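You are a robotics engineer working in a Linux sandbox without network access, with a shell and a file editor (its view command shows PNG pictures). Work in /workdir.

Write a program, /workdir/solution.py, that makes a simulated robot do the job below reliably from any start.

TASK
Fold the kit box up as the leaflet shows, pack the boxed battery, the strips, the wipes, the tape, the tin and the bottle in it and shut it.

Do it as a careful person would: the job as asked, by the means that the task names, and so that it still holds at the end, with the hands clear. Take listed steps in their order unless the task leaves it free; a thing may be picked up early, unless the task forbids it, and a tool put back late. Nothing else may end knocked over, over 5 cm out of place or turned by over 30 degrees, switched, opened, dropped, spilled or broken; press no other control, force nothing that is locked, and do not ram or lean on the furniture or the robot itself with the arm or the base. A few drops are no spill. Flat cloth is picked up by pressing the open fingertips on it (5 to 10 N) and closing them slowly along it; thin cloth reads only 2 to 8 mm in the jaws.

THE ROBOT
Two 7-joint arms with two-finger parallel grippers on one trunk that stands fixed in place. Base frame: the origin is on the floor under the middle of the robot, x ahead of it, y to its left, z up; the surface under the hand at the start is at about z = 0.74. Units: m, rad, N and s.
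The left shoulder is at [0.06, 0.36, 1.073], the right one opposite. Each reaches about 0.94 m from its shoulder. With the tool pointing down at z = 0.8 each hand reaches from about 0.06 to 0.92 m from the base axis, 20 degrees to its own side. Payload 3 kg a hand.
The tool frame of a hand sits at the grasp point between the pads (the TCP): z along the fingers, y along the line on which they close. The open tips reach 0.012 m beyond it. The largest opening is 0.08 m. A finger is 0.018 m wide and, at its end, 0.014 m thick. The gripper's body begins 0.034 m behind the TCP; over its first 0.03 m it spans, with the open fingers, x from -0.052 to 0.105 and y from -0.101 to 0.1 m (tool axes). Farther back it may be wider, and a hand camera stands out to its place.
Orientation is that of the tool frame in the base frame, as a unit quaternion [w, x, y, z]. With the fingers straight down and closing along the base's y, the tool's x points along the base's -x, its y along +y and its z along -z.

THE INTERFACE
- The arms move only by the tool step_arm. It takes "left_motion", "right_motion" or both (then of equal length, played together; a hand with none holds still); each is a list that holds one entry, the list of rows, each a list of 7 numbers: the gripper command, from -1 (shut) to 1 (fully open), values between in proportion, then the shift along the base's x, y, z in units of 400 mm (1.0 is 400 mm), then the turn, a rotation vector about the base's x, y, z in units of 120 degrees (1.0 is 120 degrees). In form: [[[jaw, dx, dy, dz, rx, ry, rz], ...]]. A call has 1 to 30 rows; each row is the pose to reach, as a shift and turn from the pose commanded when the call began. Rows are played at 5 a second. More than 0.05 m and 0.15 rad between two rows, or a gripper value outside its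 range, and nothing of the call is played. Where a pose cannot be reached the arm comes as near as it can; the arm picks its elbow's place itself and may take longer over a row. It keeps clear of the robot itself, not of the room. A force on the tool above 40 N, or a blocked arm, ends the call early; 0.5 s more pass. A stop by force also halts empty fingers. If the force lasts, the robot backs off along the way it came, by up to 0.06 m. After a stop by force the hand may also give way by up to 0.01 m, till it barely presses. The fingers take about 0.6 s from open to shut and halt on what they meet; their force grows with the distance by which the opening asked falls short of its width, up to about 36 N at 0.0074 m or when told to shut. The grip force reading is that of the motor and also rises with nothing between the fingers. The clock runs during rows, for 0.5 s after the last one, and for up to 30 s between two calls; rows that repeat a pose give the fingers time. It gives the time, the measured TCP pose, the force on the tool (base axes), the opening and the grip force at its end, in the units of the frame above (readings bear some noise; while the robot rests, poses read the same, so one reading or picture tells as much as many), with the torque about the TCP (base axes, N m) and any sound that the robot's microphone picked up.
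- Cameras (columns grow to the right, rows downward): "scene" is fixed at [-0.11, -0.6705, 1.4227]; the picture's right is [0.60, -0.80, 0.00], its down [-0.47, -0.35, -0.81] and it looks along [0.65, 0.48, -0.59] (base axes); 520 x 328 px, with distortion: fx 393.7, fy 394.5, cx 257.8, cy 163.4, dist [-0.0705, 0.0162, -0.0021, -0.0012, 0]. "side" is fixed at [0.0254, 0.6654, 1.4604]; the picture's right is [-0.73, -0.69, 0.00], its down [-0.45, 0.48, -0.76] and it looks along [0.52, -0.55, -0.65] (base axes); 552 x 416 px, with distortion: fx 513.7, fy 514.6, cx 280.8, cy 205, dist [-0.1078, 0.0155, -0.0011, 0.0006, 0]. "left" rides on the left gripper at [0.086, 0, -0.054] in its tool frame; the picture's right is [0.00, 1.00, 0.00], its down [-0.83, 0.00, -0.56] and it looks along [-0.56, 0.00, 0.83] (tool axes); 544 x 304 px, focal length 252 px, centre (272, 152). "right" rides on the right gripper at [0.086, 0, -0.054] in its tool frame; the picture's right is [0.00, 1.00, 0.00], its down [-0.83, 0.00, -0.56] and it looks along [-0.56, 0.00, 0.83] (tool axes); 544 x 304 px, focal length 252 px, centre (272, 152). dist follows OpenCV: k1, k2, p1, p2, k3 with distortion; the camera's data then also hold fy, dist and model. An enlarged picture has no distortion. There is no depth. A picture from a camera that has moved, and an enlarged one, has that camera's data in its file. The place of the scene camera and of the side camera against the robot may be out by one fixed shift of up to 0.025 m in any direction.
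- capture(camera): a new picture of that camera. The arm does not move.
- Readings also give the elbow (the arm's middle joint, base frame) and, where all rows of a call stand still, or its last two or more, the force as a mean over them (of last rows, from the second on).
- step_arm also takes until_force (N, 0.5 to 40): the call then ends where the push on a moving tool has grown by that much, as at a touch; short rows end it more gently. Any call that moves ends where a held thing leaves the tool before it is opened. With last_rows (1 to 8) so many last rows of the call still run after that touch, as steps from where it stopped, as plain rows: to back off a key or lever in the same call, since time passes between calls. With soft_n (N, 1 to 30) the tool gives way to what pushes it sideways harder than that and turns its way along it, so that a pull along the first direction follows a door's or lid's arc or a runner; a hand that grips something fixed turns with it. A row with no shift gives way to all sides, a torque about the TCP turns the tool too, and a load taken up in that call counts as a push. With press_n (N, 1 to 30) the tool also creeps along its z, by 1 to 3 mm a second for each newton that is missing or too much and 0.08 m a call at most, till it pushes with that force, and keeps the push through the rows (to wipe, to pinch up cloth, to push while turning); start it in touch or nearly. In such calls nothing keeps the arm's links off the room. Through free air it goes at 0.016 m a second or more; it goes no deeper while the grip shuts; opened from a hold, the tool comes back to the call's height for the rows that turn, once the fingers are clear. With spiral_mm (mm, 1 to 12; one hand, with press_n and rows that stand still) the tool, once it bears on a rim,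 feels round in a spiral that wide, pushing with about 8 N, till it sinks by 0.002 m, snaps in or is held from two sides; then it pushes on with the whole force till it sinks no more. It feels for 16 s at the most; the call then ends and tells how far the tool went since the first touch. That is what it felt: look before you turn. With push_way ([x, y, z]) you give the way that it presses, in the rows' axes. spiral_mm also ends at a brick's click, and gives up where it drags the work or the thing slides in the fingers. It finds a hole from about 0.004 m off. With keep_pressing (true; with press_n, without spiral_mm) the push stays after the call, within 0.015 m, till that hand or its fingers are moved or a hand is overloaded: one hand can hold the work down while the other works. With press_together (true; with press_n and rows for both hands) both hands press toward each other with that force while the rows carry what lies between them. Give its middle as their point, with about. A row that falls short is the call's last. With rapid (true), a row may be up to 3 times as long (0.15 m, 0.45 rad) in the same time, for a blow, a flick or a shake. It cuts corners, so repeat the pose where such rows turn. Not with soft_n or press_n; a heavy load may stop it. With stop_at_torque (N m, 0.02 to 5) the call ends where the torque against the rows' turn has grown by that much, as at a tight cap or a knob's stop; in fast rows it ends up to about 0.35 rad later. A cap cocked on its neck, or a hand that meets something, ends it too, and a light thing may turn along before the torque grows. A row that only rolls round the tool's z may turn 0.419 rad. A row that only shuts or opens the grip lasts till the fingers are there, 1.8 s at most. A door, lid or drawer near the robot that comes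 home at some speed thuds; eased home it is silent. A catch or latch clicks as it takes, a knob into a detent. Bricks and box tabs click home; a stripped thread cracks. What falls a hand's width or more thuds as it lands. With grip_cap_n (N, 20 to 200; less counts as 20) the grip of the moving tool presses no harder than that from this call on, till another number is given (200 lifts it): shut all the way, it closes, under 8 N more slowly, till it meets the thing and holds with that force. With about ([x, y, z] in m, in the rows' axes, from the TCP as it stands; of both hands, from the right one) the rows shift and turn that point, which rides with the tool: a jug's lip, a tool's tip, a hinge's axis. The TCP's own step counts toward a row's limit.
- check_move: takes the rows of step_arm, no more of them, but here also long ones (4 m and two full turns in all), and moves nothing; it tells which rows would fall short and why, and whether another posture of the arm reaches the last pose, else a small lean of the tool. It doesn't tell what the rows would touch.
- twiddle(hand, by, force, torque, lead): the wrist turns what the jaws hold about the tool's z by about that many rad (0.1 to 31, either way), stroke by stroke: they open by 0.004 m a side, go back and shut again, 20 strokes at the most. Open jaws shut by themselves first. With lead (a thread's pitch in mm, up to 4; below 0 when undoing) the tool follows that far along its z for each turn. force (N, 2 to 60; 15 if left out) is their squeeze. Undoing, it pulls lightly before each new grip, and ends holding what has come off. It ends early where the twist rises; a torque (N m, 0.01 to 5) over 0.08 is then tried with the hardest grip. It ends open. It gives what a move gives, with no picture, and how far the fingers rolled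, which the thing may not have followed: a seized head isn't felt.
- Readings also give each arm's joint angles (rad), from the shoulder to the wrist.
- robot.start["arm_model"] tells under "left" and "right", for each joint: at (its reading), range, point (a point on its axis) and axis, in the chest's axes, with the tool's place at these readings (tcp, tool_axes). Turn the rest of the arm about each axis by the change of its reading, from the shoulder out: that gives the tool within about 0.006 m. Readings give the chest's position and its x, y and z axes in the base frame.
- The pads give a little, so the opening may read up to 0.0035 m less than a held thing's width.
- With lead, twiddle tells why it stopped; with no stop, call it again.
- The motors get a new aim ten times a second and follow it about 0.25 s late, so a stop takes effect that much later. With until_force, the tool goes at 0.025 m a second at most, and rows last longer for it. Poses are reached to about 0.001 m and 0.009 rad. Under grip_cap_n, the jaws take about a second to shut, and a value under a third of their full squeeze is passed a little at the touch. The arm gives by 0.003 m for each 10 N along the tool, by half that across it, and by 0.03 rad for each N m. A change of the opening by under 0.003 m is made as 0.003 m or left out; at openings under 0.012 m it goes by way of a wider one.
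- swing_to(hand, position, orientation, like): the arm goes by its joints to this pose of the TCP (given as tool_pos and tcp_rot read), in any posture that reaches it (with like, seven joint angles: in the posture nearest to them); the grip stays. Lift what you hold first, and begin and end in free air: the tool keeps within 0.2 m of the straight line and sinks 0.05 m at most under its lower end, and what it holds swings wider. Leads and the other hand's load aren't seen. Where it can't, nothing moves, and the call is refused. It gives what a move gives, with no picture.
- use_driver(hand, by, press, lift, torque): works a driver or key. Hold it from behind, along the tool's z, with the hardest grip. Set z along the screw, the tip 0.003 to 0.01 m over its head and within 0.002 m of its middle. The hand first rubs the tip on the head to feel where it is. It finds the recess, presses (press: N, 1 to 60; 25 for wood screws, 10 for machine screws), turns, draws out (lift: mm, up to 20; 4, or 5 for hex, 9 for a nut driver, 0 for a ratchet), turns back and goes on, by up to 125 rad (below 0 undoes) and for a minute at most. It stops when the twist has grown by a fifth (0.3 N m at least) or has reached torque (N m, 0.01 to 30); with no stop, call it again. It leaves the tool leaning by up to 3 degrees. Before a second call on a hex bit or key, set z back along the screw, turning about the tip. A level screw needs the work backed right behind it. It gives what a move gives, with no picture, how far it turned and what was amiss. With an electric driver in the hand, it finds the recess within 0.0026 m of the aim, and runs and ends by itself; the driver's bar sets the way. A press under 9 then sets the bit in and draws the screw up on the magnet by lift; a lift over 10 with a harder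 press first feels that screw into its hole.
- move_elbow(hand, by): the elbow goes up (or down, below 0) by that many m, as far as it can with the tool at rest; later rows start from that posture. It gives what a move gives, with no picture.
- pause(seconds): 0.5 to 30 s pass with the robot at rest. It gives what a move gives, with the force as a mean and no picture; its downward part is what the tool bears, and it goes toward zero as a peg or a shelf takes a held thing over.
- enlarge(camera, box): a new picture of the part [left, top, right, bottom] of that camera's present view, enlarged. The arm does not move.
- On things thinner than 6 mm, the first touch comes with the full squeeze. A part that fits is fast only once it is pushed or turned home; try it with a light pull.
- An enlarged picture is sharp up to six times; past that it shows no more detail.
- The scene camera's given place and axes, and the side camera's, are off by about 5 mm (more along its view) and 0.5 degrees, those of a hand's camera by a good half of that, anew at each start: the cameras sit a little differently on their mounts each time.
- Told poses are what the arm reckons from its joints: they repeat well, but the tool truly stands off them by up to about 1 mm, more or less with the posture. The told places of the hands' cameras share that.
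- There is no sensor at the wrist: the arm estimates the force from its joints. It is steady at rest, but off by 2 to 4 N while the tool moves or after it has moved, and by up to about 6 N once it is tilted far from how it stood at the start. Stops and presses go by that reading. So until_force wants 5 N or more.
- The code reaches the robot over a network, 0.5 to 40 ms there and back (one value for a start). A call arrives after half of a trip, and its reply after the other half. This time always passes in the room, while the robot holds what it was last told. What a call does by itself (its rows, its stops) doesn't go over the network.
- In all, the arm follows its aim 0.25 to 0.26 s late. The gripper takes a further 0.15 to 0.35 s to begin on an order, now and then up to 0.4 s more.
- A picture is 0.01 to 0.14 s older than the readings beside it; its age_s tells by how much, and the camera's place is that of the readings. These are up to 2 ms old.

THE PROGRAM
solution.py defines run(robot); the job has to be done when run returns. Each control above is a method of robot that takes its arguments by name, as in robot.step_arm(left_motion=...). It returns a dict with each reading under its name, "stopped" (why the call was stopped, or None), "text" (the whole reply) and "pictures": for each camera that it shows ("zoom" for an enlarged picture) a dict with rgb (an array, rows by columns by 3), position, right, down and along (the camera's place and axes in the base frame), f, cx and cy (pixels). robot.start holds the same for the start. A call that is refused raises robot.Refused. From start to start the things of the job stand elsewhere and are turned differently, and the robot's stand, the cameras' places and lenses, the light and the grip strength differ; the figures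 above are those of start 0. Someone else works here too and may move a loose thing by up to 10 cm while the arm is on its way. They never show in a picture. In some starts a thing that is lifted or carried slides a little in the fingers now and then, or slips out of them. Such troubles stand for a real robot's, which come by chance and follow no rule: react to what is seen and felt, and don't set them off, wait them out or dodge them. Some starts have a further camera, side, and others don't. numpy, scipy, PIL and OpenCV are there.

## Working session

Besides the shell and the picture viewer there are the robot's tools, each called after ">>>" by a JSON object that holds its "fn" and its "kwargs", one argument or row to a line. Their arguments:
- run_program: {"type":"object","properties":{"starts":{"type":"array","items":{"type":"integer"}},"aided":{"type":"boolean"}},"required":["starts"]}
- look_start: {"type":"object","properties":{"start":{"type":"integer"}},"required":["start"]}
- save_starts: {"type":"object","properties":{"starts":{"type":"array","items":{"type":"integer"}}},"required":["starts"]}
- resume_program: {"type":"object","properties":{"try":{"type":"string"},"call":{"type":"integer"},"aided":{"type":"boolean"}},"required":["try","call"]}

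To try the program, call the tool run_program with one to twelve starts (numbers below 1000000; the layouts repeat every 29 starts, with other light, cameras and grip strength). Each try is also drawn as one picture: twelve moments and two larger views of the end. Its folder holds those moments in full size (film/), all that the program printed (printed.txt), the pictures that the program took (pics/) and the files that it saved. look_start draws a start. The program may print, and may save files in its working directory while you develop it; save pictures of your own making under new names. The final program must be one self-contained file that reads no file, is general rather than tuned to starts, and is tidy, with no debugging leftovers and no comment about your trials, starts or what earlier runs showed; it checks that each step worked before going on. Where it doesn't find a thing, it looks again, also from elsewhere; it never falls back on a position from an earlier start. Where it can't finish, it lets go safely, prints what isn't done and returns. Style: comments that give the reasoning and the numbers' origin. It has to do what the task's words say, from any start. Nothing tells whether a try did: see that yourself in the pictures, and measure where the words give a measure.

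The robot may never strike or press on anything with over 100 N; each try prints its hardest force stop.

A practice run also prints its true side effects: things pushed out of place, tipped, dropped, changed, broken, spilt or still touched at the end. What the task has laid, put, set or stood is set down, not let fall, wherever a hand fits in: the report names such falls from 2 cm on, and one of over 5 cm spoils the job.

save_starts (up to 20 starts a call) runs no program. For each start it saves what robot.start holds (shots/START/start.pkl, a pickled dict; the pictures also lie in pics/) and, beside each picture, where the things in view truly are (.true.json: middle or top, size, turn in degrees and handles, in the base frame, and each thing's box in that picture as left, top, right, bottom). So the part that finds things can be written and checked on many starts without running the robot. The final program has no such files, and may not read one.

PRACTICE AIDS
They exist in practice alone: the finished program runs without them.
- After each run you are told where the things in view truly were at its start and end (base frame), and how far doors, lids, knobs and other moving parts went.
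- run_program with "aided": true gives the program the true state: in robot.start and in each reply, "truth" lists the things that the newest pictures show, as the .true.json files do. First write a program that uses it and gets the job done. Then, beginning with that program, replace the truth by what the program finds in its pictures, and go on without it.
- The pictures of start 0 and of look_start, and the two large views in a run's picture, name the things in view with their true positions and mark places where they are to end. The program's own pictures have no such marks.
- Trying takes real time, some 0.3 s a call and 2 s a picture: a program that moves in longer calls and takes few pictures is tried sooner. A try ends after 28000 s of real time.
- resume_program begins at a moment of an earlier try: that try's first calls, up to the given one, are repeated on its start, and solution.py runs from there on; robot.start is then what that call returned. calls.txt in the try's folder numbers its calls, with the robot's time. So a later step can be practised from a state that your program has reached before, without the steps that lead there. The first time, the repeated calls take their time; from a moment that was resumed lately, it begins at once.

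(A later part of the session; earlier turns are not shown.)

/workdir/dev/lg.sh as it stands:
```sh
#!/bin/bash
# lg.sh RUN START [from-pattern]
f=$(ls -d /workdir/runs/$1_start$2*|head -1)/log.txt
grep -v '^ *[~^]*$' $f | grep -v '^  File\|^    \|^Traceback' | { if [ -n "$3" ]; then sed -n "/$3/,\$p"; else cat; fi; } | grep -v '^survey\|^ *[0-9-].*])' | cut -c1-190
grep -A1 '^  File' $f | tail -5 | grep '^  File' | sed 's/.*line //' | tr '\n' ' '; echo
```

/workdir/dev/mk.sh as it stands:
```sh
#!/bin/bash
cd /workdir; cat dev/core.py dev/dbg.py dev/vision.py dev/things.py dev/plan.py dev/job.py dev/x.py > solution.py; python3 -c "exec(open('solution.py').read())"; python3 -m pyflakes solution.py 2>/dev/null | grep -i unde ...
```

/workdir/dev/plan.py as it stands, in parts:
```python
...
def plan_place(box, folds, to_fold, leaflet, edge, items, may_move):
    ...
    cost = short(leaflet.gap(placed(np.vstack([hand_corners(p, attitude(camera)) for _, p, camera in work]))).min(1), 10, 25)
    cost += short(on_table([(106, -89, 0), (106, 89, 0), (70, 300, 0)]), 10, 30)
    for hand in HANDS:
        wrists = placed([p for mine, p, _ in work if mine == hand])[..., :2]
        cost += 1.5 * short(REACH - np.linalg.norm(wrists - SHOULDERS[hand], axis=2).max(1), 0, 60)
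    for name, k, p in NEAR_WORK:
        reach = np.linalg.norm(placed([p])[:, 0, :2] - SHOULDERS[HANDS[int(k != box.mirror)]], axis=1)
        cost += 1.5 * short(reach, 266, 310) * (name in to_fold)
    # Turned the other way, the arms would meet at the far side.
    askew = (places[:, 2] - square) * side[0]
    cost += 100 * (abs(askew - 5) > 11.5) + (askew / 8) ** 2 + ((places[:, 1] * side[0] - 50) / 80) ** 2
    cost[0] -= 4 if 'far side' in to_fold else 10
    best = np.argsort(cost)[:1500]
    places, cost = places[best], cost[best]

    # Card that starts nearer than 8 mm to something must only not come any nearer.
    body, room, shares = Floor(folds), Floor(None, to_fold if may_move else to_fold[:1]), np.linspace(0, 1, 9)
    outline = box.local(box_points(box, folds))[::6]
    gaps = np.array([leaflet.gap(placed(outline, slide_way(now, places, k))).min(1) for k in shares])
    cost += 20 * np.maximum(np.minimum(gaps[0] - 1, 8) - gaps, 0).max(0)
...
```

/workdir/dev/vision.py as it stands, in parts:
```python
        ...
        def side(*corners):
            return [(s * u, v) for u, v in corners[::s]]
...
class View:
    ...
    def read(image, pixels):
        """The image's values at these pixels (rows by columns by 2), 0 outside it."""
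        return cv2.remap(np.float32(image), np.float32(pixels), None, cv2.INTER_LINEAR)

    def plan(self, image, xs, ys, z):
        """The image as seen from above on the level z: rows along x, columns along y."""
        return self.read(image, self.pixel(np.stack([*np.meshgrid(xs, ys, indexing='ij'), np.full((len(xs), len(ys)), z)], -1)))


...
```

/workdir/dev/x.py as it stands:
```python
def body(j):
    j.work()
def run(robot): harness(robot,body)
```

```bash
cd /workdir && cat dev/things.py; cat dev/allmock.sh dev/cm.py dev/xc.py
```

```text
# ---------------------------------------------------------------- the things to pack

# Length, width and height, and the colour that gives each away.
ITEMS = {'battery': (102, 48, 17, 'black'), 'strips': (70, 40, 16, 'purple'), 'wipes': (58, 46, 18, 'green'),
         'tape': (44, 44, 20, 'orange'), 'tin': (40, 40, 18, 'white'), 'bottle': (70, 30, 18, 'blue')}
ROUND = ('tape', 'tin')
Spot = collections.namedtuple('Spot', 'middle yaw score')


def footprints(name, yaw):
    """The item's convex parts seen from above, about its middle; the bottle is a body and a cap."""
    length, width = ITEMS[name][:2]
    if name in ROUND:
        return [np.array([heading(a) * width / 2 for a in range(0, 360, 15)])]
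    parts = ((-35, 15, 15), (15, 35, 7)) if name == 'bottle' else ((-length / 2, length / 2, width / 2),)
    return [block((a, b), (-half, half), (0,)) @ turn(UP, yaw).T for a, b, half in parts]


def colours(view):
    r, g, b = cv2.split(view.rgb)
    light = view.light + 0.1
    plain = np.ptp(view.rgb, axis=2) < 0.13
    return dict(black=plain & (view.light < 0.53), dark=plain & (view.light < 0.68),
                purple=np.minimum(r, b) - g > 0.1 * light, green=g - np.maximum(r, b) > 0.14 * light,
                orange=(view.warmth > 0.66 * light) & (r - g > 0.33 * light), blue=(b - g > 0.22 * light) & (g > r),
                white=(view.light > 1.33) & (abs(view.warmth) < 0.2 * light), glare=view.light > 1.55)


def filled(mask, convex=False):
    """The mask with its cracks closed and its holes filled."""
    mask = cv2.morphologyEx(np.uint8(mask), cv2.MORPH_CLOSE, np.ones((3, 3), np.uint8))
    for outline in cv2.findContours(mask, cv2.RETR_EXTERNAL, cv2.CHAIN_APPROX_SIMPLE)[0]:
        cv2.fillPoly(mask, [cv2.convexHull(outline) if convex else outline], 1)
    return mask


def fit_item(view, name, evidence, middle, yaws, cell, reach):
    """Slides the item's outline over the picture as seen from above on the level of the item's top."""
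    length, _, height, _ = ITEMS[name]
    top = middle + UP * height / 2
    shrink = 1 - height / (view.place[2] - top[2] + height)
    slant = (view.place - top)[:2] * (1 - shrink)
    n, m = int((length * 0.56 + min(np.linalg.norm(slant), 45) + 6) / cell), int(reach / cell)
    steps = np.arange(-n - m, n + m + 1) * cell
    plan = view.plan(evidence, top[0] + steps, top[1] + steps, top[2])
    best, rim = Spot(middle, 0, -1), np.ones((2 * round(4.4 / cell) + 1,) * 2, np.uint8)
    for yaw in yaws:
        face, body = np.zeros((2, 2 * n + 1, 2 * n + 1), np.uint8)
        for part in footprints(name, yaw):
            for image, corners in ((face, part[:, :2]), (body, np.vstack([part[:, :2], part[:, :2] * shrink + slant]))):
                cv2.fillConvexPoly(image, cv2.convexHull(np.int32((corners[:, ::-1] / cell + n) * 16)), 1, shift=4)
        # The sides of the tin and the bottle are about as grey as the table, so they tell nothing.
        inside, around = face if name in ('tin', 'bottle') else body, cv2.dilate(body, rim) - body
        score = cv2.matchTemplate(plan, np.float32(inside / inside.sum() - around / max(around.sum(), 1)), cv2.TM_CCORR) / 2
        i, j = np.unravel_index(score.argmax(), score.shape)
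        if score[i, j] > best.score:
            best = Spot(middle + np.array([i - m, j - m, 0]) * cell, yaw, float(score[i, j]))
    return best


def find_item(view, name, level, near=None, radius=np.inf, key=None):
    """Every place where the picture shows the item lying on the given level, with a score of up to 1."""
    length, width, height = ITEMS[name][:3]
    key = key or ITEMS[name][3]
    if view.colours is None:
        view.colours = colours(view)
    has = view.colours
    # The cartons bear white print and an orange stripe; the tape's top may be lost in glare.
    main = (has[key] | has['glare'] & ~has['white'] if name == 'tape' else has[key]) & view.free
    more = False if name in ROUND else has['white'] if name == 'bottle' else has['orange'] | has['white']
    seeds = filled(main, convex=name == 'tape')
    evidence = np.where(filled(seeds | more & view.free), 1, -1) * view.free
    _, _, stats, centres = cv2.connectedComponentsWithStats(seeds)
    spots = []
    for area, centre in zip(stats[1:, 4], centres[1:]):
        middle = view.ground(centre, level + height / 2)
        size = area * (view.depth(middle) / view.f) ** 3 * view.f / (view.place[2] - middle[2]) / (300 if key == 'blue' else length * width)
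        if area < 12 or not 0.3 < size < 4 or near is not None and np.linalg.norm((middle - near)[:2]) > radius + length / 2:
            continue
        turns = [0] if name in ROUND else np.arange(0, 360 if name == 'bottle' else 180, 10)
        spot = fit_item(view, name, evidence, middle, turns, 2.5, 35)
        for span in (6, 2) if spot.score > 0.35 else ():
            turns = [0] if name in ROUND else spot.yaw + np.linspace(-span, span, 5)
            spot = fit_item(view, name, evidence, spot.middle, turns, 0.8, 5)
        steps, top = np.arange(-38, 39, 2.0), spot.middle + UP * height / 2
        if name != 'tin' or view.plan(has['blue'], top[0] + steps, top[1] + steps, top[2]).mean() < 0.005:
            spots.append(spot)
    # Black turns to dark grey in a reflection, but shadows are dark grey too: the better of both readings counts.
    spots = sorted(spots + (find_item(view, name, level, near, radius, 'dark') if key == 'black' else []), key=lambda s: -s.score)
    return [spot for k, spot in enumerate(spots) if all(np.linalg.norm(spot.middle - s.middle) > 25 for s in spots[:k])]


def agree(views, name, level, possible):
    """Where the pictures agree that the item lies: look-alikes off the table's level shift from view to view."""
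    spots = [(spot, view) for view in views for spot in find_item(view, name, level) if spot.score > 0.45 and possible(spot.middle)]
    groups = [[(other, view) for other, view in spots if np.linalg.norm(other.middle - spot.middle) < 14] for spot, _ in spots]
    group = max(groups, key=lambda g: sum(spot.score - 0.55 for spot, _ in g), default=[])
    if not any(spot.score > 0.7 for spot, _ in group):
        return None
    return max(group, key=lambda g: g[0].score - np.linalg.norm(g[0].middle - g[1].place) / 2000)[0]


# ---------------------------------------------------------------- the room

class Leaflet:
    """The leaflet's stand: a wedge, 193 mm deep and 265 mm high, behind the foot of its printed face."""

    def __init__(self, a, b, level):
        self.half, self.middle = np.linalg.norm(b - a) / 2, np.r_[(a + b) / 2, level]
        self.axes = turn(UP, np.degrees(np.arctan2(*(b - a)[::-1])) - 90)

    def gap(self, points):
        """How far each point is from it, at least."""
        deep, aside, high = np.moveaxis((points - self.middle) @ self.axes, -1, 0)
        slope = (abs(deep - 96.5) - 96.5 * (1 - high / 265)) * cos(20)
        return np.where((slope > 0) & (abs(aside) > self.half), np.hypot(slope, abs(aside) - self.half),
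                        np.maximum(slope, abs(aside) - self.half))


def find_leaflet(views, box):
    """Seen from above, only the foot of the big white sheet lies at the same place in all the pictures."""
    level, cell = box.origin[2], 3.0
    xs, ys, points = np.arange(box.origin[0], 1250, cell), np.arange(-650, 650, cell), []
    for view in views:
        white = view.plan(filled((view.light > 1.33) & (abs(view.warmth) < 0.2 * view.light) & view.free), xs, ys, level) > 0.5
        white = cv2.morphologyEx(np.uint8(white), cv2.MORPH_OPEN, np.ones((3, 3), np.uint8))
        _, labels, stats, _ = cv2.connectedComponentsWithStats(white)
        sheet = (labels > 0) & (stats[labels, 4] * cell ** 2 > 8000)
        first, free = sheet.argmax(0), view.plan(view.free, xs, ys, level) > 0.99
        points += [(xs[i] - cell / 2, ys[j]) for j, i in enumerate(first) if i > 3 and free[i - 3, j]]
    points, best = np.array(points).reshape(-1, 2), []
    for angle in np.arange(-35, 35, 1.0) if len(points) else ():
        across = points @ heading(angle)[:2]
        counts, bins = np.histogram(across, np.arange(0, 1500, 3))
        peak = bins[np.convolve(counts, [1, 1, 1], 'same').argmax()] + 1.5
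        best = max(best, points[abs(across - peak) < 5], key=len)
    if len(best) < 60:
        return None
    best = best[np.argsort(best[:, 1])]
    best = max(np.split(best, np.flatnonzero(np.diff(best[:, 1]) > 40) + 1), key=len)
    line = np.polyfit(best[:, 1], best[:, 0], 1)
    return Leaflet(*[np.array([np.polyval(line, y), y]) for y in best[[0, -1], 1]], level)


def find_table_edge(views, box):
    """The table's near edge, as (x at y = 0, slope): a long step in brightness, at the same place in all the pictures."""
    xs, ys = np.arange(190, box.origin[0] - 40, 2.0), np.arange(-560, 440, 5.0)
    steps, best = [], (0, None)
    for view in views:
        plain = cv2.erode(np.uint8(view.free & ~view.card), np.ones((5, 5), np.uint8))
        light = np.where(view.plan(plain, xs, ys, box.origin[2]) > 0.99, view.plan(view.light, xs, ys, box.origin[2]), np.nan)
        steps.append(np.nan_to_num(np.clip(abs(light[4:] - light[:-4]) - 0.02, 0, 0.08)))
    for slope in np.arange(-0.1, 0.101, 0.01):
        shear = np.float32([[1, 0, 0], [-slope * 2.5, 1, -slope * ys[0] / 2]])
        score = sum(np.sqrt(cv2.warpAffine(step, shear, step.shape[::-1]).sum(1)) for step in steps)
        best = max(best, (score.max(), (xs[2 + score.argmax()], slope)), key=lambda b: b[0])
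    return best[1]
cd /workdir; dev/mk.sh; (for k in 0 1; do python3 dev/mock.py $(seq $k 2 28) -v > tmp/m$k.txt 2>&1 & done; wait; cat tmp/m[01].txt | grep '!!!!\|Trace\|Error\| done ' | cut -c1-150 | grep -v 'done 19')
python3 dev/chunks.py $(seq 0 28); cat dev/core.py dev/dbg.py dev/xc.py > solution.py
import re,sys,pickle,numpy as np,glob
src=open('/workdir/dev/core.py').read(); exec(src)
C=pickle.load(open('/workdir/tmp/chunks.pkl','rb'))
L=open(glob.glob(f'/workdir/runs/{sys.argv[1]}_*')[0]+'/log.txt').read().splitlines()
out=[]
for (s,name,K),l in zip(C,L):
    for m in re.finditer(r'(left|right) hand would fall short: row ([\d, ]+) \(row (\d+): ([^;(]*)[^;]*; short by ([\d.]+) m and ([\d.]+) rad',l):
        h=m[1]; r=int(m[3])-1; r0=int(m[2].split(',')[0])-1
        def d(h,r):
            p,R=K[r][h]; return f"{h[0]}({p[0]:.0f},{p[1]:.0f},{p[2]-752:.0f}) c{bearing(R[:,0])%360:.0f} w{wrist_roll(h,K[r][h]):.0f} l{np.degrees(np.arccos(-R[2,2])):.0f}"
        out.append((name,m[4][:12],f"{s:2d} {name:10s} {h[0]} rows {m[2].replace(' ','')}/{len(K)} {m[4].replace('the arm would meet the ','').replace(' at its end','')} {float(m[5])*1000:.0f}mm {float(m[6])/DEG:.0f}d {d(h,r)}"+(' '+d(HANDS[h=='left'],r) if 'meet' in m[4] else '')))
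for o in sorted(out,key=lambda o:o[:2]): print(o[2])
def run(robot):
    P={h:tool_pose(robot.start,h) for h in HANDS}; t0=time.time()
    for s,name,K in pickle.load(open('/workdir/tmp/chunks.pkl','rb')):
        rows={}
        for h in HANDS:
            out,last=[],UP*DEG*(wrist_roll(h,K[0][h])-wrist_roll(h,P[h]))
            for k in K:
                rv=Rotation.from_matrix(k[h][1]@P[h][1].T).as_rotvec(); n=np.linalg.norm(rv)+1e-9
                last=min((rv,rv*(1-2*np.pi/n)),key=lambda r:np.linalg.norm(r-last))
                out.append([0,*(k[h][0]-P[h][0])/400,*last/(120*DEG)])
            rows[h+'_motion']=[out]
        try: t=robot.check_move(**rows)['text']
        except robot.Refused as e: t='REFUSED '+str(e)
        log(s,name,len(K),'|',t.replace('\n',' // ')[:700])
        if time.time()-t0>1500: break
```

```bash
cd /workdir && dev/mk.sh && for k in 0 1; do python3 dev/mock.py $(seq $k 2 28) -v > tmp/m$k.txt 2>&1 & done; wait; cat tmp/m[01].txt | awk '/^plan/{p=$0} /^==== far front ear/{q=p} / done /{print $0, "|", q, "|", p}' | sort -n; nproc
```

```text
00:21:00
0 done 19 of 19 t=712 calls 342 cpu 6 | plan [452.  96.] 183 [] -7.8 | plan [452.  96.] 183 [] -9.5
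1 done 19 of 19 t=684 calls 328 cpu 5 | plan [532.  48.] 174 [] -9.4 | plan [532.  48.] 174 [] -9.4
2 done 19 of 19 t=725 calls 350 cpu 6 | plan [444.  12.] 189 [] -3.9 | plan [444.  12.] 189 [] -8.5
3 done 19 of 19 t=687 calls 327 cpu 5 | plan [548. 108.] 180 [] -8.0 | plan [548. 108.] 180 [] -8.0
4 done 19 of 19 t=707 calls 340 cpu 6 | plan [596. -60.] 0 [] -3.7 | plan [596. -60.] 0 [] -7.9
5 done 19 of 19 t=687 calls 328 cpu 5 | plan [476. -24.] 186 [] -3.9 | plan [476. -24.] 186 [] -8.6
6 done 19 of 19 t=703 calls 338 cpu 6 | plan [428. 108.] 174 [] -2.7 | plan [428. 108.] 174 [] -8.9
7 done 19 of 19 t=702 calls 341 cpu 5 | plan [564. -72.] -3 [] -8.8 | plan [564. -72.] -3 [] -9.2
8 done 19 of 19 t=686 calls 328 cpu 5 | plan [516.  48.] 180 [] -10.0 | plan [516.  48.] 180 [] -10.0
9 done 19 of 19 t=687 calls 328 cpu 5 | plan [508.  12.] 183 [] -9.6 | plan [508.  12.] 183 [] -9.6
10 done 19 of 19 t=686 calls 330 cpu 5 | plan [444. -36.] 192 [] -2.8 | plan [444. -36.] 192 [] -6.6
11 done 19 of 19 t=673 calls 321 cpu 4 | plan [483. 124.] 178 [] -9.1 | plan [483. 124.] 178 [] -9.1
12 done 19 of 19 t=704 calls 339 cpu 5 | plan [460. 132.] 177 [] -8.8 | plan [460. 132.] 177 [] -8.8
13 done 19 of 19 t=704 calls 340 cpu 5 | plan [540.  96.] 180 [] -9.7 | plan [540.  96.] 180 [] -9.7
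14 done 19 of 19 t=687 calls 327 cpu 5 | plan [532.   0.] 183 [] -6.5 | plan [532.   0.] 183 [] -9.5
15 done 19 of 19 t=688 calls 328 cpu 5 | plan [468. -24.] 189 [] -4.2 | plan [468. -24.] 189 [] -7.9
16 done 19 of 19 t=701 calls 337 cpu 5 | plan [556.  84.] 180 [] -9.0 | plan [556.  84.] 180 [] -9.0
17 done 19 of 19 t=710 calls 340 cpu 5 | plan [508.  36.] 183 [] -8.8 | plan [508.  36.] 183 [] -8.8
18 done 19 of 19 t=698 calls 338 cpu 6 | plan [468.  48.] 183 [] -5.8 | plan [468.  48.] 183 [] -9.9
19 done 19 of 19 t=702 calls 338 cpu 5 | plan [508.  48.] 180 [] -10.0 | plan [508.  48.] 180 [] -10.0
20 done 19 of 19 t=685 calls 328 cpu 5 | plan [516.  48.] 180 [] -10.0 | plan [516.  48.] 180 [] -10.0
21 done 19 of 19 t=693 calls 329 cpu 5 | plan [564. 120.] 189 [] -4.4 | plan [564. 120.] 189 [] -4.4
22 done 19 of 19 t=748 calls 363 cpu 7 | plan [524. 132.] 174 [] -8.3 | plan [524. 132.] 174 [] -8.3
23 done 19 of 19 t=688 calls 328 cpu 5 | plan [476.  24.] 186 [] -6.3 | plan [476.  24.] 186 [] -9.3
24 done 19 of 19 t=728 calls 354 cpu 6 | plan [516.  48.] 180 [] -10.0 | plan [516.  48.] 180 [] -10.0
25 done 19 of 19 t=702 calls 339 cpu 5 | plan [484.   0.] 189 [] -7.5 | plan [484.   0.] 189 [] -8.3
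26 done 19 of 19 t=707 calls 340 cpu 6 | plan [516.  36.] 183 [] -9.8 | plan [516.  36.] 183 [] -9.8
27 done 19 of 19 t=685 calls 328 cpu 5 | plan [460.  24.] 186 [] -5.6 | plan [460.  24.] 186 [] -9.3
28 done 19 of 19 t=704 calls 339 cpu 5 | plan [548.  12.] 180 [] -5.1 | plan [548.  12.] 180 [] -8.3
2
```

```bash
cd /workdir && python3 - <<'E'
s=open('dev/plan.py').read()
old="""    # Turned the other way, the arms would meet at the far side.
    askew = (places[:, 2] - square) * side[0]
    cost += 100 * (abs(askew - 5) > 11.5) + (askew / 8) ** 2 + ((places[:, 1] * side[0] - 50) / 80) ** 2
"""
new="""    # Turned too far one way, the arms would meet at the far side; the other way and close to the trunk, at the near wing.
    askew = (places[:, 2] - square) * side[0]
    cost += 100 * (abs(askew - 5) > 11.5) + 30 * (askew > (places[:, 0] - 395) / 8) * ('near wing' in to_fold)
    cost += (askew / 8) ** 2 + ((places[:, 1] * side[0] - 50) / 80) ** 2
"""
assert old in s
open('dev/plan.py','w').write(s.replace(old,new))
E
dev/mk.sh; python3 dev/mock.py 2 10 15 5 25 27 0 -v | grep '^plan\|done\|aside\|!!' | uniq | awk '!s[$1 $2 $3 $4]++'
```

```text
00:22:42
plan [479. -77.] 162 [] 275.8
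plan [476. -24.] 189 ['strips'] 9.0
aside strips [ 685. -366.  748.] 0 0.9044888059008801
2 done 19 of 19 t=713 calls 341 cpu 6
plan [471. -76.] -174 [] 110.0
plan [ 460. -108.] 186 [] 17.3
plan [468. -36.] 189 [] 6.6
10 done 19 of 19 t=704 calls 339 cpu 5
plan [500. -26.] 166 [] 366.8
plan [468. -24.] 189 [] 5.8
15 done 19 of 19 t=688 calls 328 cpu 5
plan [491. -49.] 163 [] 372.1
plan [476. -24.] 186 [] 6.1
5 done 19 of 19 t=687 calls 328 cpu 5
plan [512.   6.] -175 [] 99.4
plan [484.   0.] 189 [] 2.5
aside bottle [ 390. -400.  749.] 0 0.40311288741492746
25 done 19 of 19 t=702 calls 339 cpu 5
plan [453.  14.] -156 [] 136.7
plan [460.  24.] 186 [] 5.0
27 done 19 of 19 t=685 calls 328 cpu 5
plan [446. -32.] -158 [] 240.3
plan [452.  96.] 183 ['wipes'] 7.7
aside wipes [610. 298. 749.] 0 1.0904127658827185
0 done 19 of 19 t=712 calls 342 cpu 6
```

>>> {"fn": "run_program", "kwargs": {
  "starts": [58,61,62,80],
  "aided": true
}}

```text
start 58: the program ran to its end; ended at 483 s after 293 calls; force stops 1, the hardest at 40 N; side effects: kitbox inner is still touched; picture: runs/062_start58/film.png
truly, at the start (base frame, m): kit box middle [0.446, -0.032, 0.741], turned -158.0 degrees; boxed battery middle [0.569, 0.376, 0.748], turned -137.0 degrees; kit box inside top [0.446, -0.034, 0.743], turned -158.0 degrees; strips middle [0.537, -0.457, 0.748], turned -13.0 degrees; wipes middle [0.529, 0.225, 0.749], turned -56.0 degrees; tape middle [0.355, -0.427, 0.75], turned -60.0 degrees; tin middle [0.647, 0.205, 0.749], turned 153.0 degrees; bottle middle [0.628, -0.455, 0.749], turned -126.0 degrees; kit box lid flap middle [0.569, -0.336, 0.741], turned to 0.0 degrees (shut 90.0, open 0.0); kit box lid middle [0.53, -0.239, 0.741], turned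 to 0.0 degrees (shut 90.0, open 0.0); kit box right lid wing middle [0.418, -0.288, 0.741], turned to 0.0 degrees (shut 90.0, open 0.0); kit box left lid wing middle [0.643, -0.196, 0.741], turned to 0.0 degrees (shut 90.0, open 0.0); kit box back wall middle [0.489, -0.138, 0.741], turned to -0.0 degrees (shut 90.0, open 0.0); kit box left front ear middle [0.524, 0.124, 0.741], turned to -0.0 degrees (shut 90.0, open 0.0); kit box right back ear middle [0.367, -0.187, 0.741], turned to 0.0 degrees (shut 90.0, open 0.0); kit box left side middle [0.568, 0.017, 0.741], turned to 0.0 degrees (shut 90.0, open 0.0)
truly, at the end (base frame, m): kit box middle [0.458, 0.088, 0.741], turned -176.0 degrees; boxed battery middle [0.569, 0.376, 0.748], turned -137.0 degrees; kit box inside top [0.458, 0.086, 0.743], turned -176.0 degrees; strips middle [0.537, -0.457, 0.748], turned -13.0 degrees; wipes middle [0.608, 0.298, 0.749], turned 0.0 degrees; tape middle [0.355, -0.427, 0.75], turned -60.0 degrees; tin middle [0.647, 0.205, 0.749], turned 153.0 degrees; bottle middle [0.628, -0.455, 0.749], turned -126.0 degrees; kit box inner wall middle [0.454, 0.16, 0.8], turned to 60.1 degrees (shut 90.0, open 0.0); kit box wall top middle [0.452, 0.186, 0.794], turned to 33.9 degrees (shut 90.0, open 0.0); kit box lid middle [0.472, -0.135, 0.741], turned to -0.0 degrees (shut 90.0, open 0.0); kit box lid flap middle [0.478, -0.239, 0.742], turned to 0.1 degrees (shut 90.0, open 0.0); kit box front wall middle [0.452, 0.182, 0.766], turned to 78.0 degrees (shut 90.0, open 0.0); kit box left front ear middle [0.534, 0.18, 0.771], turned to 87.8 degrees (shut 90.0, open 0.0); kit box right front ear middle [0.372, 0.17, 0.77], turned to 87.3 degrees (shut 90.0, open 0.0); kit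 box right lid wing middle [0.351, -0.146, 0.742], turned to 0.1 degrees (shut 90.0, open 0.0)
truly, parts that move: kit box lid flap turns from 90 (shut) to 0 (open) degrees: 0 at the start, 0 to 0.1 on the way, 0.1 at the end; kit box lid turns from 90 (shut) to 0 (open) degrees: 0 at the start, -0.1 to 0.2 on the way, -0 at the end; kit box right lid wing turns from 90 (shut) to 0 (open) degrees: 0 at the start, 0 to 0.1 on the way, 0.1 at the end; kit box left lid wing turns from 90 (shut) to 0 (open) degrees: 0 at the start, 0 to 0.1 on the way, 0.1 at the end; kit box back wall turns from 90 (shut) to 0 (open) degrees: -0 at the start, -0.3 to 0.2 on the way, -0 at the end; kit box left front ear turns from 90 (shut) to 0 (open) degrees: -0 at the start, -5.6 to 149.4 on the way, 87.8 at the end; kit box right back ear turns from 90 (shut) to 0 (open) degrees: 0 at the start, -10.8 to 148.7 on the way, 87.4 at the end; kit box left side turns from 90 (shut) to 0 (open) degrees: 0 at the start, 0 to 137.3 on the way, 80.5 at the end

start 61: the program ran to its end; ended at 911 s after 491 calls; force stops 0; side effects: none; picture: runs/062_start61/film.png
truly, at the start (base frame, m): kit box middle [0.602, 0.13, 0.741], turned 147.0 degrees; boxed battery middle [0.601, 0.416, 0.748], turned -96.0 degrees; kit box inside top [0.601, 0.129, 0.743], turned 147.0 degrees; strips middle [0.735, -0.381, 0.748], turned 11.0 degrees; wipes middle [0.689, 0.503, 0.749], turned -4.0 degrees; tape middle [0.646, -0.268, 0.75], turned 79.0 degrees; tin middle [0.724, 0.371, 0.749], turned 97.0 degrees; bottle middle [0.787, -0.267, 0.749], turned -139.0 degrees; kit box left lid wing middle [0.582, -0.126, 0.741], turned to 0.0 degrees (shut 90.0, open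 0.0); kit box lid flap middle [0.425, -0.146, 0.741], turned to 0.0 degrees (shut 90.0, open 0.0); kit box lid middle [0.482, -0.058, 0.741], turned to -0.0 degrees (shut 90.0, open 0.0); kit box right front ear middle [0.553, 0.298, 0.741], turned to -0.0 degrees (shut 90.0, open 0.0); kit box left back ear middle [0.651, -0.037, 0.741], turned to 0.0 degrees (shut 90.0, open 0.0); kit box right side middle [0.491, 0.201, 0.741], turned to 0.0 degrees (shut 90.0, open 0.0); kit box back wall middle [0.54, 0.034, 0.741], turned to -0.0 degrees (shut 90.0, open 0.0); kit box front wall middle [0.664, 0.226, 0.741], turned to -0.0 degrees (shut 90.0, open 0.0)
truly, at the end (base frame, m): kit box middle [0.552, 0.109, 0.741], turned -179.0 degrees; boxed battery middle [0.591, 0.135, 0.751], turned -179.0 degrees; kit box inside top [0.552, 0.107, 0.743], turned -179.0 degrees; strips middle [0.559, 0.068, 0.751], turned 91.0 degrees; wipes middle [0.503, 0.103, 0.752], turned 1.0 degrees; tin middle [0.498, 0.05, 0.752], turned 8.0 degrees; bottle middle [0.614, 0.072, 0.752], turned -89.0 degrees; kit box wall top middle [0.551, 0.195, 0.792], turned to 82.8 degrees (shut 90.0, open 0.0); kit box right front ear middle [0.473, 0.193, 0.767], turned to 89.6 degrees (shut 90.0, open 0.0); kit box lid flap middle [0.551, 0.187, 0.77], turned to 87.1 degrees (shut 90.0, open 0.0); kit box inner wall middle [0.551, 0.191, 0.768], turned to 96.3 degrees (shut 90.0, open 0.0); kit box lid middle [0.552, 0.102, 0.791], turned to 92.6 degrees (shut 90.0, open 0.0); kit box front wall middle [0.551, 0.198, 0.767], turned to 89.5 degrees (shut 90.0, open 0.0); kit box right lid wing middle [0.45, 0.103, 0.772], turned to 89.2 degrees (shut 90.0, open 0.0); kit box right side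 middle [0.445, 0.107, 0.767], turned to 89.3 degrees (shut 90.0, open 0.0); kit box right back ear middle [0.475, 0.022, 0.767], turned to 89.4 degrees (shut 90.0, open 0.0)
truly, parts that move: kit box left lid wing turns from 90 (shut) to 0 (open) degrees: 0 at the start, 0 to 159.9 on the way, 93.6 at the end; kit box lid flap turns from 90 (shut) to 0 (open) degrees: 0 at the start, 0 to 126.8 on the way, 87.1 at the end; kit box lid turns from 90 (shut) to 0 (open) degrees: -0 at the start, -1.1 to 92.8 on the way, 92.6 at the end; kit box right front ear turns from 90 (shut) to 0 (open) degrees: -0 at the start, -10.7 to 149 on the way, 89.6 at the end; kit box left back ear turns from 90 (shut) to 0 (open) degrees: 0 at the start, -2.2 to 150.7 on the way, 89.4 at the end; kit box right side turns from 90 (shut) to 0 (open) degrees: 0 at the start, 0 to 139.7 on the way, 89.3 at the end; kit box back wall turns from 90 (shut) to 0 (open) degrees: -0 at the start, -0.4 to 90.5 on the way, 87.5 at the end; kit box front wall turns from 90 (shut) to 0 (open) degrees: -0 at the start, -0 to 92 on the way, 89.5 at the end

start 62: the program ran to its end; ended at 554 s after 311 calls; force stops 2, the hardest at 43 N; side effects: none; picture: runs/062_start62/film.png
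truly, at the start (base frame, m): kit box middle [0.655, 0.051, 0.741], turned 31.0 degrees; boxed battery middle [0.612, 0.437, 0.748], turned -43.0 degrees; kit box inside top [0.654, 0.052, 0.743], turned 31.0 degrees; strips middle [0.799, -0.278, 0.748], turned -91.0 degrees; wipes middle [0.73, 0.357, 0.749], turned -114.0 degrees; tape middle [0.611, -0.301, 0.75], turned 176.0 degrees; tin middle [0.819, 0.348, 0.749], turned -170.0 degrees; bottle middle [0.569, -0.4, 0.749], turned 76.0 degrees; kit box left front ear middle [0.603, -0.116, 0.741], turned to -0.0 degrees (shut 90.0, open 0.0); kit box inner wall middle [0.744, -0.095, 0.741], turned to -0.0 degrees (shut 90.0, open 0.0); kit box wall top middle [0.729, -0.071, 0.741], turned to -0.0 degrees (shut 90.0, open 0.0); kit box front wall middle [0.715, -0.047, 0.741], turned to -0.0 degrees (shut 90.0, open 0.0); kit box left side middle [0.543, -0.018, 0.741], turned to 0.0 degrees (shut 90.0, open 0.0); kit box right front ear middle [0.827, 0.021, 0.741], turned to -0.0 degrees (shut 90.0, open 0.0); kit box left back ear middle [0.483, 0.079, 0.741], turned to 0.0 degrees (shut 90.0, open 0.0); kit box back wall middle [0.595, 0.148, 0.741], turned to -0.0 degrees (shut 90.0, open 0.0)
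truly, at the end (base frame, m): kit box middle [0.608, -0.075, 0.742], turned -4.0 degrees; boxed battery middle [0.612, 0.437, 0.748], turned -43.0 degrees; kit box inside top [0.608, -0.073, 0.743], turned -4.0 degrees; strips middle [0.799, -0.278, 0.748], turned -91.0 degrees; wipes middle [0.73, 0.357, 0.749], turned -114.0 degrees; tape middle [0.644, -0.32, 0.75], turned 176.0 degrees; tin middle [0.819, 0.348, 0.749], turned -170.0 degrees; bottle middle [0.569, -0.4, 0.749], turned 76.0 degrees; kit box left lid wing middle [0.52, 0.158, 0.761], turned to 87.4 degrees (shut 90.0, open 0.0); kit box right lid wing middle [0.743, 0.144, 0.746], turned to 12.9 degrees (shut 90.0, open 0.0); kit box lid middle [0.622, 0.148, 0.741], turned to 0.1 degrees (shut 90.0, open 0.0); kit box lid flap middle [0.628, 0.237, 0.761], turned to 74.0 degrees (shut 90.0, open 0.0); kit box left back ear middle [0.535, 0.018, 0.767], turned to 85.6 degrees (shut 90.0, open 0.0); kit box back wall middle [0.615, 0.039, 0.742], turned to -0.1 degrees (shut 90.0, open 0.0); box leaflet middle [1.002, 0.178, 0.873], turned -94.0 degrees; kit box right back ear middle [0.692, 0.007, 0.767], turned to 86.7 degrees (shut 90.0, open 0.0)
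truly, parts that move: kit box left front ear turns from 90 (shut) to 0 (open) degrees: -0 at the start, -12.3 to 146.5 on the way, 89.6 at the end; kit box inner wall turns from 90 (shut) to 0 (open) degrees: -0 at the start, -1 to 109.1 on the way, 89.8 at the end; kit box wall top turns from 90 (shut) to 0 (open) degrees: -0 at the start, -0.3 to 96.9 on the way, 89.4 at the end; kit box front wall turns from 90 (shut) to 0 (open) degrees: -0 at the start, -0 to 92.3 on the way, 89.4 at the end; kit box left side turns from 90 (shut) to 0 (open) degrees: 0 at the start, 0 to 140.5 on the way, 89.2 at the end; kit box right front ear turns from 90 (shut) to 0 (open) degrees: -0 at the start, -2.6 to 149.3 on the way, 89.6 at the end; kit box left back ear turns from 90 (shut) to 0 (open) degrees: 0 at the start, -0.6 to 146.4 on the way, 85.6 at the end; kit box back wall turns from 90 (shut) to 0 (open) degrees: -0 at the start, -0.5 to 0.3 on the way, -0.1 at the end

start 80: the program ran to its end; ended at 429 s after 256 calls; force stops 4, the hardest at 42 N; side effects: none; picture: runs/062_start80/film.png
truly, at the start (base frame, m): kit box middle [0.55, 0.13, 0.741], turned 142.0 degrees; boxed battery middle [0.643, 0.358, 0.748], turned -24.0 degrees; kit box inside top [0.549, 0.129, 0.743], turned 142.0 degrees; strips middle [0.551, -0.254, 0.748], turned -170.0 degrees; wipes middle [0.849, 0.234, 0.749], turned 141.0 degrees; tape middle [0.504, -0.382, 0.75], turned -46.0 degrees; tin middle [0.811, 0.398, 0.749], turned 88.0 degrees; bottle middle [0.473, -0.239, 0.749], turned -91.0 degrees; kit box left lid wing middle [0.506, -0.123, 0.741], turned to 0.0 degrees (shut 90.0, open 0.0); kit box right front ear middle [0.516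, 0.302, 0.741], turned to 0.0 degrees (shut 90.0, open 0.0); kit box left back ear middle [0.584, -0.04, 0.741], turned to 0.0 degrees (shut 90.0, open 0.0); kit box right side middle [0.446, 0.211, 0.741], turned to 0.0 degrees (shut 90.0, open 0.0); kit box front wall middle [0.62, 0.221, 0.741], turned to -0.0 degrees (shut 90.0, open 0.0); kit box lid flap middle [0.348, -0.128, 0.741], turned to 0.0 degrees (shut 90.0, open 0.0); kit box wall top middle [0.637, 0.243, 0.741], turned to -0.0 degrees (shut 90.0, open 0.0); kit box lid middle [0.413, -0.046, 0.741], turned to 0.0 degrees (shut 90.0, open 0.0)
truly, at the end (base frame, m): kit box middle [0.516, 0.153, 0.741], turned -179.0 degrees; boxed battery middle [0.643, 0.358, 0.748], turned -24.0 degrees; kit box inside top [0.516, 0.151, 0.743], turned -179.0 degrees; strips middle [0.551, -0.254, 0.748], turned -170.0 degrees; wipes middle [0.849, 0.234, 0.749], turned 141.0 degrees; tape middle [0.504, -0.382, 0.75], turned -46.0 degrees; tin middle [0.811, 0.398, 0.749], turned 88.0 degrees; bottle middle [0.456, -0.3, 0.749], turned 180.0 degrees; kit box inner wall middle [0.515, 0.25, 0.8], turned to 41.4 degrees (shut 90.0, open 0.0); kit box lid middle [0.52, -0.071, 0.741], turned to -0.0 degrees (shut 90.0, open 0.0); kit box lid flap middle [0.521, -0.175, 0.742], turned to 0.1 degrees (shut 90.0, open 0.0); kit box wall top middle [0.515, 0.272, 0.784], turned to 55.4 degrees (shut 90.0, open 0.0); kit box front wall middle [0.515, 0.257, 0.761], turned to 51.8 degrees (shut 90.0, open 0.0); kit box left front ear middle [0.597, 0.24, 0.771], turned to 89.2 degrees (shut 90.0, open 0.0); kit box right front ear middle [0.434, 0.238, 0.771], turned to 89.4 degrees (shut 90.0, open 0.0); kit box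 left lid wing middle [0.641, -0.072, 0.742], turned to 0.1 degrees (shut 90.0, open 0.0)
truly, parts that move: kit box left lid wing turns from 90 (shut) to 0 (open) degrees: 0 at the start, 0 to 0.1 on the way, 0.1 at the end; kit box right front ear turns from 90 (shut) to 0 (open) degrees: 0 at the start, -8.6 to 151.8 on the way, 89.4 at the end; kit box left back ear turns from 90 (shut) to 0 (open) degrees: 0 at the start, -1 to 150.2 on the way, 88.5 at the end; kit box right side turns from 90 (shut) to 0 (open) degrees: 0 at the start, 0 to 138.7 on the way, 81.4 at the end; kit box front wall turns from 90 (shut) to 0 (open) degrees: -0 at the start, -0 to 92.1 on the way, 51.8 at the end; kit box lid flap turns from 90 (shut) to 0 (open) degrees: 0 at the start, 0 to 0.1 on the way, 0.1 at the end; kit box wall top turns from 90 (shut) to 0 (open) degrees: -0 at the start, -0.2 to 97.6 on the way, 55.4 at the end; kit box lid turns from 90 (shut) to 0 (open) degrees: 0 at the start, -0.1 to 0.3 on the way, -0 at the end
```

```bash
cd /workdir; dev/lg.sh 062 58 '==== front'
```

```text
==== front #188 t=330
plan [459.  85.] 183 [] -7.4
#191 check share 0.98 +-0.5 moved [0.5, 0.7],0.1 err [-0.7, 1.8],-0.1
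#196 check share 0.91 +-1.0 moved [-0.2, 0.2],-0.1 err [0.1, 1.9],-0.2
#201 down 3.6: t=346 l(0.5,-211.9,1.0) F(1,0,2) op0.0 off(-0,-2,-0d,tilt0) 
#204 preload: t=350 l(-0.4,-208.7,1.5) F(2,-11,4) op0.0 r(-0.1,19.0,3.7) F(5,4,25) op0.0 off(-0,-2,-0d,tilt0) 
#205 lifted: t=356 l(0.1,-171.6,73.6) F(1,-0,0) op0.0 off(-0,-2,-0d,tilt0) top=2 front=6
#210 inspect share 1.00 +-0.4 moved [0.7, 0.2],0.2 err [0.8, 2.1],-0.2 front=8/6 top=2/2 inner=-4/-1
!!!! UPSET the front wall did not come up ['step', 'fold_front']
==== front #210 t=364
#215 inspect share 1.00 +-0.4 moved [0.1, 0.3],-0.0 err [0.9, 2.4],-0.2 
plan [458.  84.] 183 [] -7.3
#218 check share 0.99 +-0.5 moved [-0.4, -0.6],0.0 err [0.5, 1.8],-0.1
#223 check share 1.00 +-1.1 moved [0.1, -0.3],-0.0 err [0.6, 1.6],-0.1
#228 down 3.5: t=386 l(0.6,-213.3,0.7) F(1,-0,1) op0.0 off(-1,-2,-0d,tilt0) 
#231 preload: t=390 l(-0.3,-206.0,1.3) F(0,-11,3) op0.0 r(-1.0,20.2,3.4) F(6,4,25) op0.0 off(-1,-2,-0d,tilt0) 
#232 lifted: t=396 l(0.1,-169.6,73.9) F(2,-3,0) op0.0 off(-1,-2,-0d,tilt0) inner=8 top=12 front=41
#237 inspect share 1.00 +-0.4 moved [-0.3, 0.5],0.0 err [0.3, 2.1],-0.0 front=19/17
#240 check share 0.93 +-0.6 moved [0.2, 0.0],0.0 err [0.5, 2.1],0.3
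#245 check share 0.84 +-1.0 moved [0.2, -0.4],-0.1 err [0.8, 1.7],0.1
#248 engaged 1.5: t=417 l(-0.4,-201.9,21.2) F(2,-6,2) op0.0 off(-1,-2,-0d,tilt0) inner=0 top=3 front=17
#249 roll 48: t=419 l(-0.4,-184.7,51.7) F(2,-6,1) op0.0 off(-1,-2,-0d,tilt0) inner=5 top=9 front=32
#250 roll 80: t=421 l(-0.7,-138.7,87.6) F(0,-2,1) op0.0 off(-1,-2,-0d,tilt1) inner=7 top=11 front=61
#251 roll 114: t=424 l(-0.7,-102.8,92.5) F(-1,-3,2) op28.8 off(-1,-2,-0d,tilt1) top=13 front=92 LFe=97 RFe=99
#252 roll 146: t=426 l(-0.9,-95.9,84.1) F(2,-3,5) op49.3 off(-1,-2,-0d,tilt0) inner=13 top=35 front=94 LFe=113 RFe=118
#253 roll 178: t=428 l(-1.1,-83.5,76.8) F(1,-4,11) op48.0 off(-1,-2,-0d,tilt0) top=53 inner=29 LFe=106 RFe=106
#254 roll 210: t=430 l(-1.2,-79.4,72.5) F(6,-4,33) op43.7 off(-1,-2,-0d,tilt0) top=32 inner=68 front=92 LFe=102 RFe=102
   #255 left hand out of reach, approached as far as the arm can: row 3 (row 3: the arm would meet the other arm; short by 0.004 m and 0.035 rad)
!!!! UPSET out of reach ['step', 'fold_front', 'roll_front', 'move', 'play']
==== front #255 t=431
#260 inspect share 0.99 +-0.4 moved [0.6, -0.1],0.3 err [0.4, 1.6],-0.0 front=49/52 top=43/26 inner=24/40
plan [458.  84.] 184 [] -7.3
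#263 check share 0.91 +-0.7 moved [-0.1, 0.2],0.0 err [0.3, 1.8],-0.3
#268 check share 0.82 +-1.0 moved [-0.0, 1.1],-0.1 err [0.3, 2.9],-0.4
#270 roll 144: t=450 l(0.2,-126.7,74.2) F(0,-1,2) op49.9 off(-0,-3,0d,tilt0) inner=56 top=36 front=58 RFe=87 LFe=88
#271 roll 176: t=452 l(-0.2,-88.2,76.7) F(1,-3,3) op49.9 off(-0,-3,0d,tilt0) front=86 RFe=89
#272 roll 208: t=454 l(-0.2,-82.0,66.3) F(1,-1,12) op48.4 off(-0,-3,0d,tilt0) top=31 inner=85 front=91 LFe=93 RFe=93
   #273 left hand out of reach, approached as far as the arm can: row 3 (row 3: the arm would meet the other arm; short by 0.004 m and 0.035 rad)
!!!! UPSET out of reach ['step', 'fold_front', 'roll_front', 'move', 'play']
==== front #273 t=455
#278 inspect share 0.98 +-0.5 moved [0.1, -2.0],0.1 err [0.5, 1.9],-0.0 top=44/26 inner=30/48
plan [458.  85.] 184 [] -7.3
#281 check share 0.88 +-0.7 moved [-0.1, 0.1],-0.0 err [0.5, 2.0],-0.4
#286 check share 0.78 +-1.0 moved [-0.2, 1.2],-0.0 err [0.3, 3.2],-0.4
#288 roll 151: t=474 l(-0.0,-124.6,73.3) F(0,-2,3) op50.2 off(-0,-3,0d,tilt0) inner=65 top=36 front=56 RFe=87 LFe=88
#289 roll 183: t=476 l(0.3,-86.6,74.9) F(0,-3,2) op49.9 off(-0,-3,0d,tilt0) inner=64 front=85 LFe=97
#290 roll 215: t=479 l(-0.0,-82.1,63.7) F(3,-2,8) op49.3 off(-0,-3,0d,tilt0) inner=86 front=90 RFe=92 LFe=92
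   #291 left hand out of reach, approached as far as the arm can: row 2 (row 2: the arm would meet the other arm; short by 0.003 m and 0.017 rad)
!!!! UPSET out of reach ['step', 'fold_front', 'roll_front', 'move', 'play']
```

```bash
cd /workdir && dev/lg.sh 062 80 '==== front'
```

```text
==== front #153 t=285
plan [516. 145.] 181 [] -8.3
#156 check share 0.99 +-0.5 moved [-1.1, -0.1],0.1 err [-1.8, -0.3],0.2
#161 check share 0.95 +-1.0 moved [0.3, -0.1],-0.2 err [-1.5, -0.5],0.1
#166 down 2.7: t=300 l(0.9,-211.8,0.8) F(0,1,1) op0.0 off(1,0,-1d,tilt0) 
#169 preload: t=304 l(0.2,-205.6,0.7) F(0,-12,2) op0.0 r(-0.8,19.2,3.6) F(7,7,24) op0.0 
#170 lifted: t=310 l(0.6,-168.5,73.1) F(0,2,0) op0.0 top=4 front=4
#175 inspect share 0.97 +-0.4 moved [0.9, -0.1],0.3 err [0.5, -0.6],0.2 front=7/4 top=4/4 inner=-3/-2
#178 check share 0.91 +-0.6 moved [-0.8, 0.5],0.0 err [-0.4, -0.1],0.1
#183 check share 0.86 +-1.0 moved [-0.2, -1.6],-0.1 err [-0.6, -1.7],0.1
#186 engaged 5.0: t=331 l(-0.1,-203.5,2.4) F(-0,-7,2) op0.0 off(1,2,0d,tilt0) 
#187 roll 36: t=333 l(-0.1,-194.1,32.9) F(2,-8,1) op0.0 off(1,2,0d,tilt0) inner=7 top=14 front=13
#188 roll 68: t=335 l(0.2,-157.5,77.4) F(1,-3,2) op0.0 off(1,2,0d,tilt0) inner=10 top=18 front=42
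#189 roll 102: t=338 l(0.2,-105.3,95.7) F(-1,-1,2) op7.9 off(1,2,0d,tilt0) inner=7 top=14 front=81
#190 roll 134: t=340 l(-0.1,-101.2,86.3) F(2,1,8) op50.2 off(1,2,0d,tilt0) inner=12 top=22 front=92 LFe=102 RFe=103
#191 roll 166: t=342 l(-0.9,-86.7,80.3) F(1,0,6) op49.8 off(1,2,0d,tilt0) top=56
#192 roll 198: t=344 l(-0.9,-80.5,70.6) F(0,2,14) op49.5 off(1,2,0d,tilt0) top=58 inner=45 RFe=101
#193 roll 222: t=346 l(-0.8,-83.9,59.1) F(-3,2,6) op49.8 off(1,2,0d,tilt0) top=83 inner=50 front=89 LFe=91 RFe=91
#194 rolled: t=351 l(-0.3,-75.0,19.1) F(1,1,7) op26.7 off(1,2,0d,tilt0) inner=54 top=98
   #198 STOP stopped in row 3 (left hand): the force on the tool passed its limit at 40 N (the readings are from after the stop); the commanded pose is now the measured one
!!!! UPSET stopped in row 3 (left hand): the force on the tool passed its limit at 40 N (the readings are from after the stop); the commanded pose is now the measured one ['step', 'fold_fron
==== front #198 t=356
#204 inspect share 1.00 +-0.4 moved [0.9, -6.5],0.4 err [0.4, -0.2],0.3 front=50/51 top=49/55 inner=49/41
plan [516. 153.] 181 [] -7.2
#207 check share 0.89 +-0.7 moved [-1.0, 0.6],-0.1 err [-0.5, 0.4],-0.1
#212 check share 0.75 +-1.1 moved [0.2, 0.2],-0.2 err [-0.4, 0.6],-0.3
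#214 roll 175: t=374 l(-0.5,-115.1,73.9) F(2,0,13) op49.2 inner=47 top=63 front=57 LFe=96 RFe=94
#215 roll 207: t=376 l(-0.8,-86.5,73.1) F(4,-7,24) op47.2 front=81 LFe=123 RFe=112
#216 roll 222: t=378 l(-0.8,-84.5,72.0) F(8,-3,38) op46.2 top=61
   #217 STOP stopped in row 2 (left hand): the force on the tool passed its limit at 42 N (the readings are from after the stop); the commanded pose is now the measured one
!!!! UPSET stopped in row 2 (left hand): the force on the tool passed its limit at 42 N (the readings are from after the stop); the commanded pose is now the measured one ['step', 'fold_fron
==== front #217 t=379
#223 inspect share 0.99 +-0.5 moved [0.1, -0.3],0.2 err [-0.3, 0.3],0.2 top=50/55 inner=48/41
plan [516. 153.] 181 [] -7.3
#226 check share 0.88 +-0.7 moved [0.0, 0.2],0.0 err [-0.3, 0.5],0.3
#231 check share 0.73 +-1.0 moved [-0.1, 0.4],-0.2 err [-0.4, 0.9],0.1
#233 roll 175: t=398 l(0.2,-114.6,73.6) F(3,0,12) op49.2 top=63 front=58 LFe=97 RFe=95
#234 roll 207: t=400 l(-0.2,-85.7,73.2) F(5,-7,21) op47.5 top=61 front=82 RFe=112 LFe=125
#235 roll 222: t=402 l(-0.2,-83.8,71.9) F(10,-3,39) op46.5 
   #236 STOP stopped in row 2 (left hand): the force on the tool passed its limit at 42 N (the readings are from after the stop); the commanded pose is now the measured one
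!!!! UPSET stopped in row 2 (left hand): the force on the tool passed its limit at 42 N (the readings are from after the stop); the commanded pose is now the measured one ['step', 'fold_fron
==== front #236 t=403
#242 inspect share 0.99 +-0.5 moved [0.4, -0.7],0.3 err [-0.0, 0.2],0.2 top=50/55 inner=47/41
plan [516. 153.] 181 [] -7.2
#245 check share 0.87 +-0.7 moved [-0.7, 0.5],-0.1 err [-0.8, 0.7],0.3
#250 check share 0.74 +-1.1 moved [-0.3, 0.2],-0.2 err [-1.0, 0.9],0.1
#252 roll 175: t=422 l(-0.3,-114.0,73.4) F(4,0,13) op49.2 top=63 front=58 LFe=98 RFe=96
#253 roll 207: t=424 l(-0.4,-86.2,73.2) F(6,-7,22) op47.2 top=61 front=81 RFe=112 LFe=125
   #254 STOP stopped in row 4 (left hand): the force on the tool passed its limit at 42 N (the readings are from after the stop); the commanded pose is now the measured one
!!!! UPSET stopped in row 4 (left hand): the force on the tool passed its limit at 42 N (the readings are from after the stop); the commanded pose is now the measured one ['step', 'fold_fron
```

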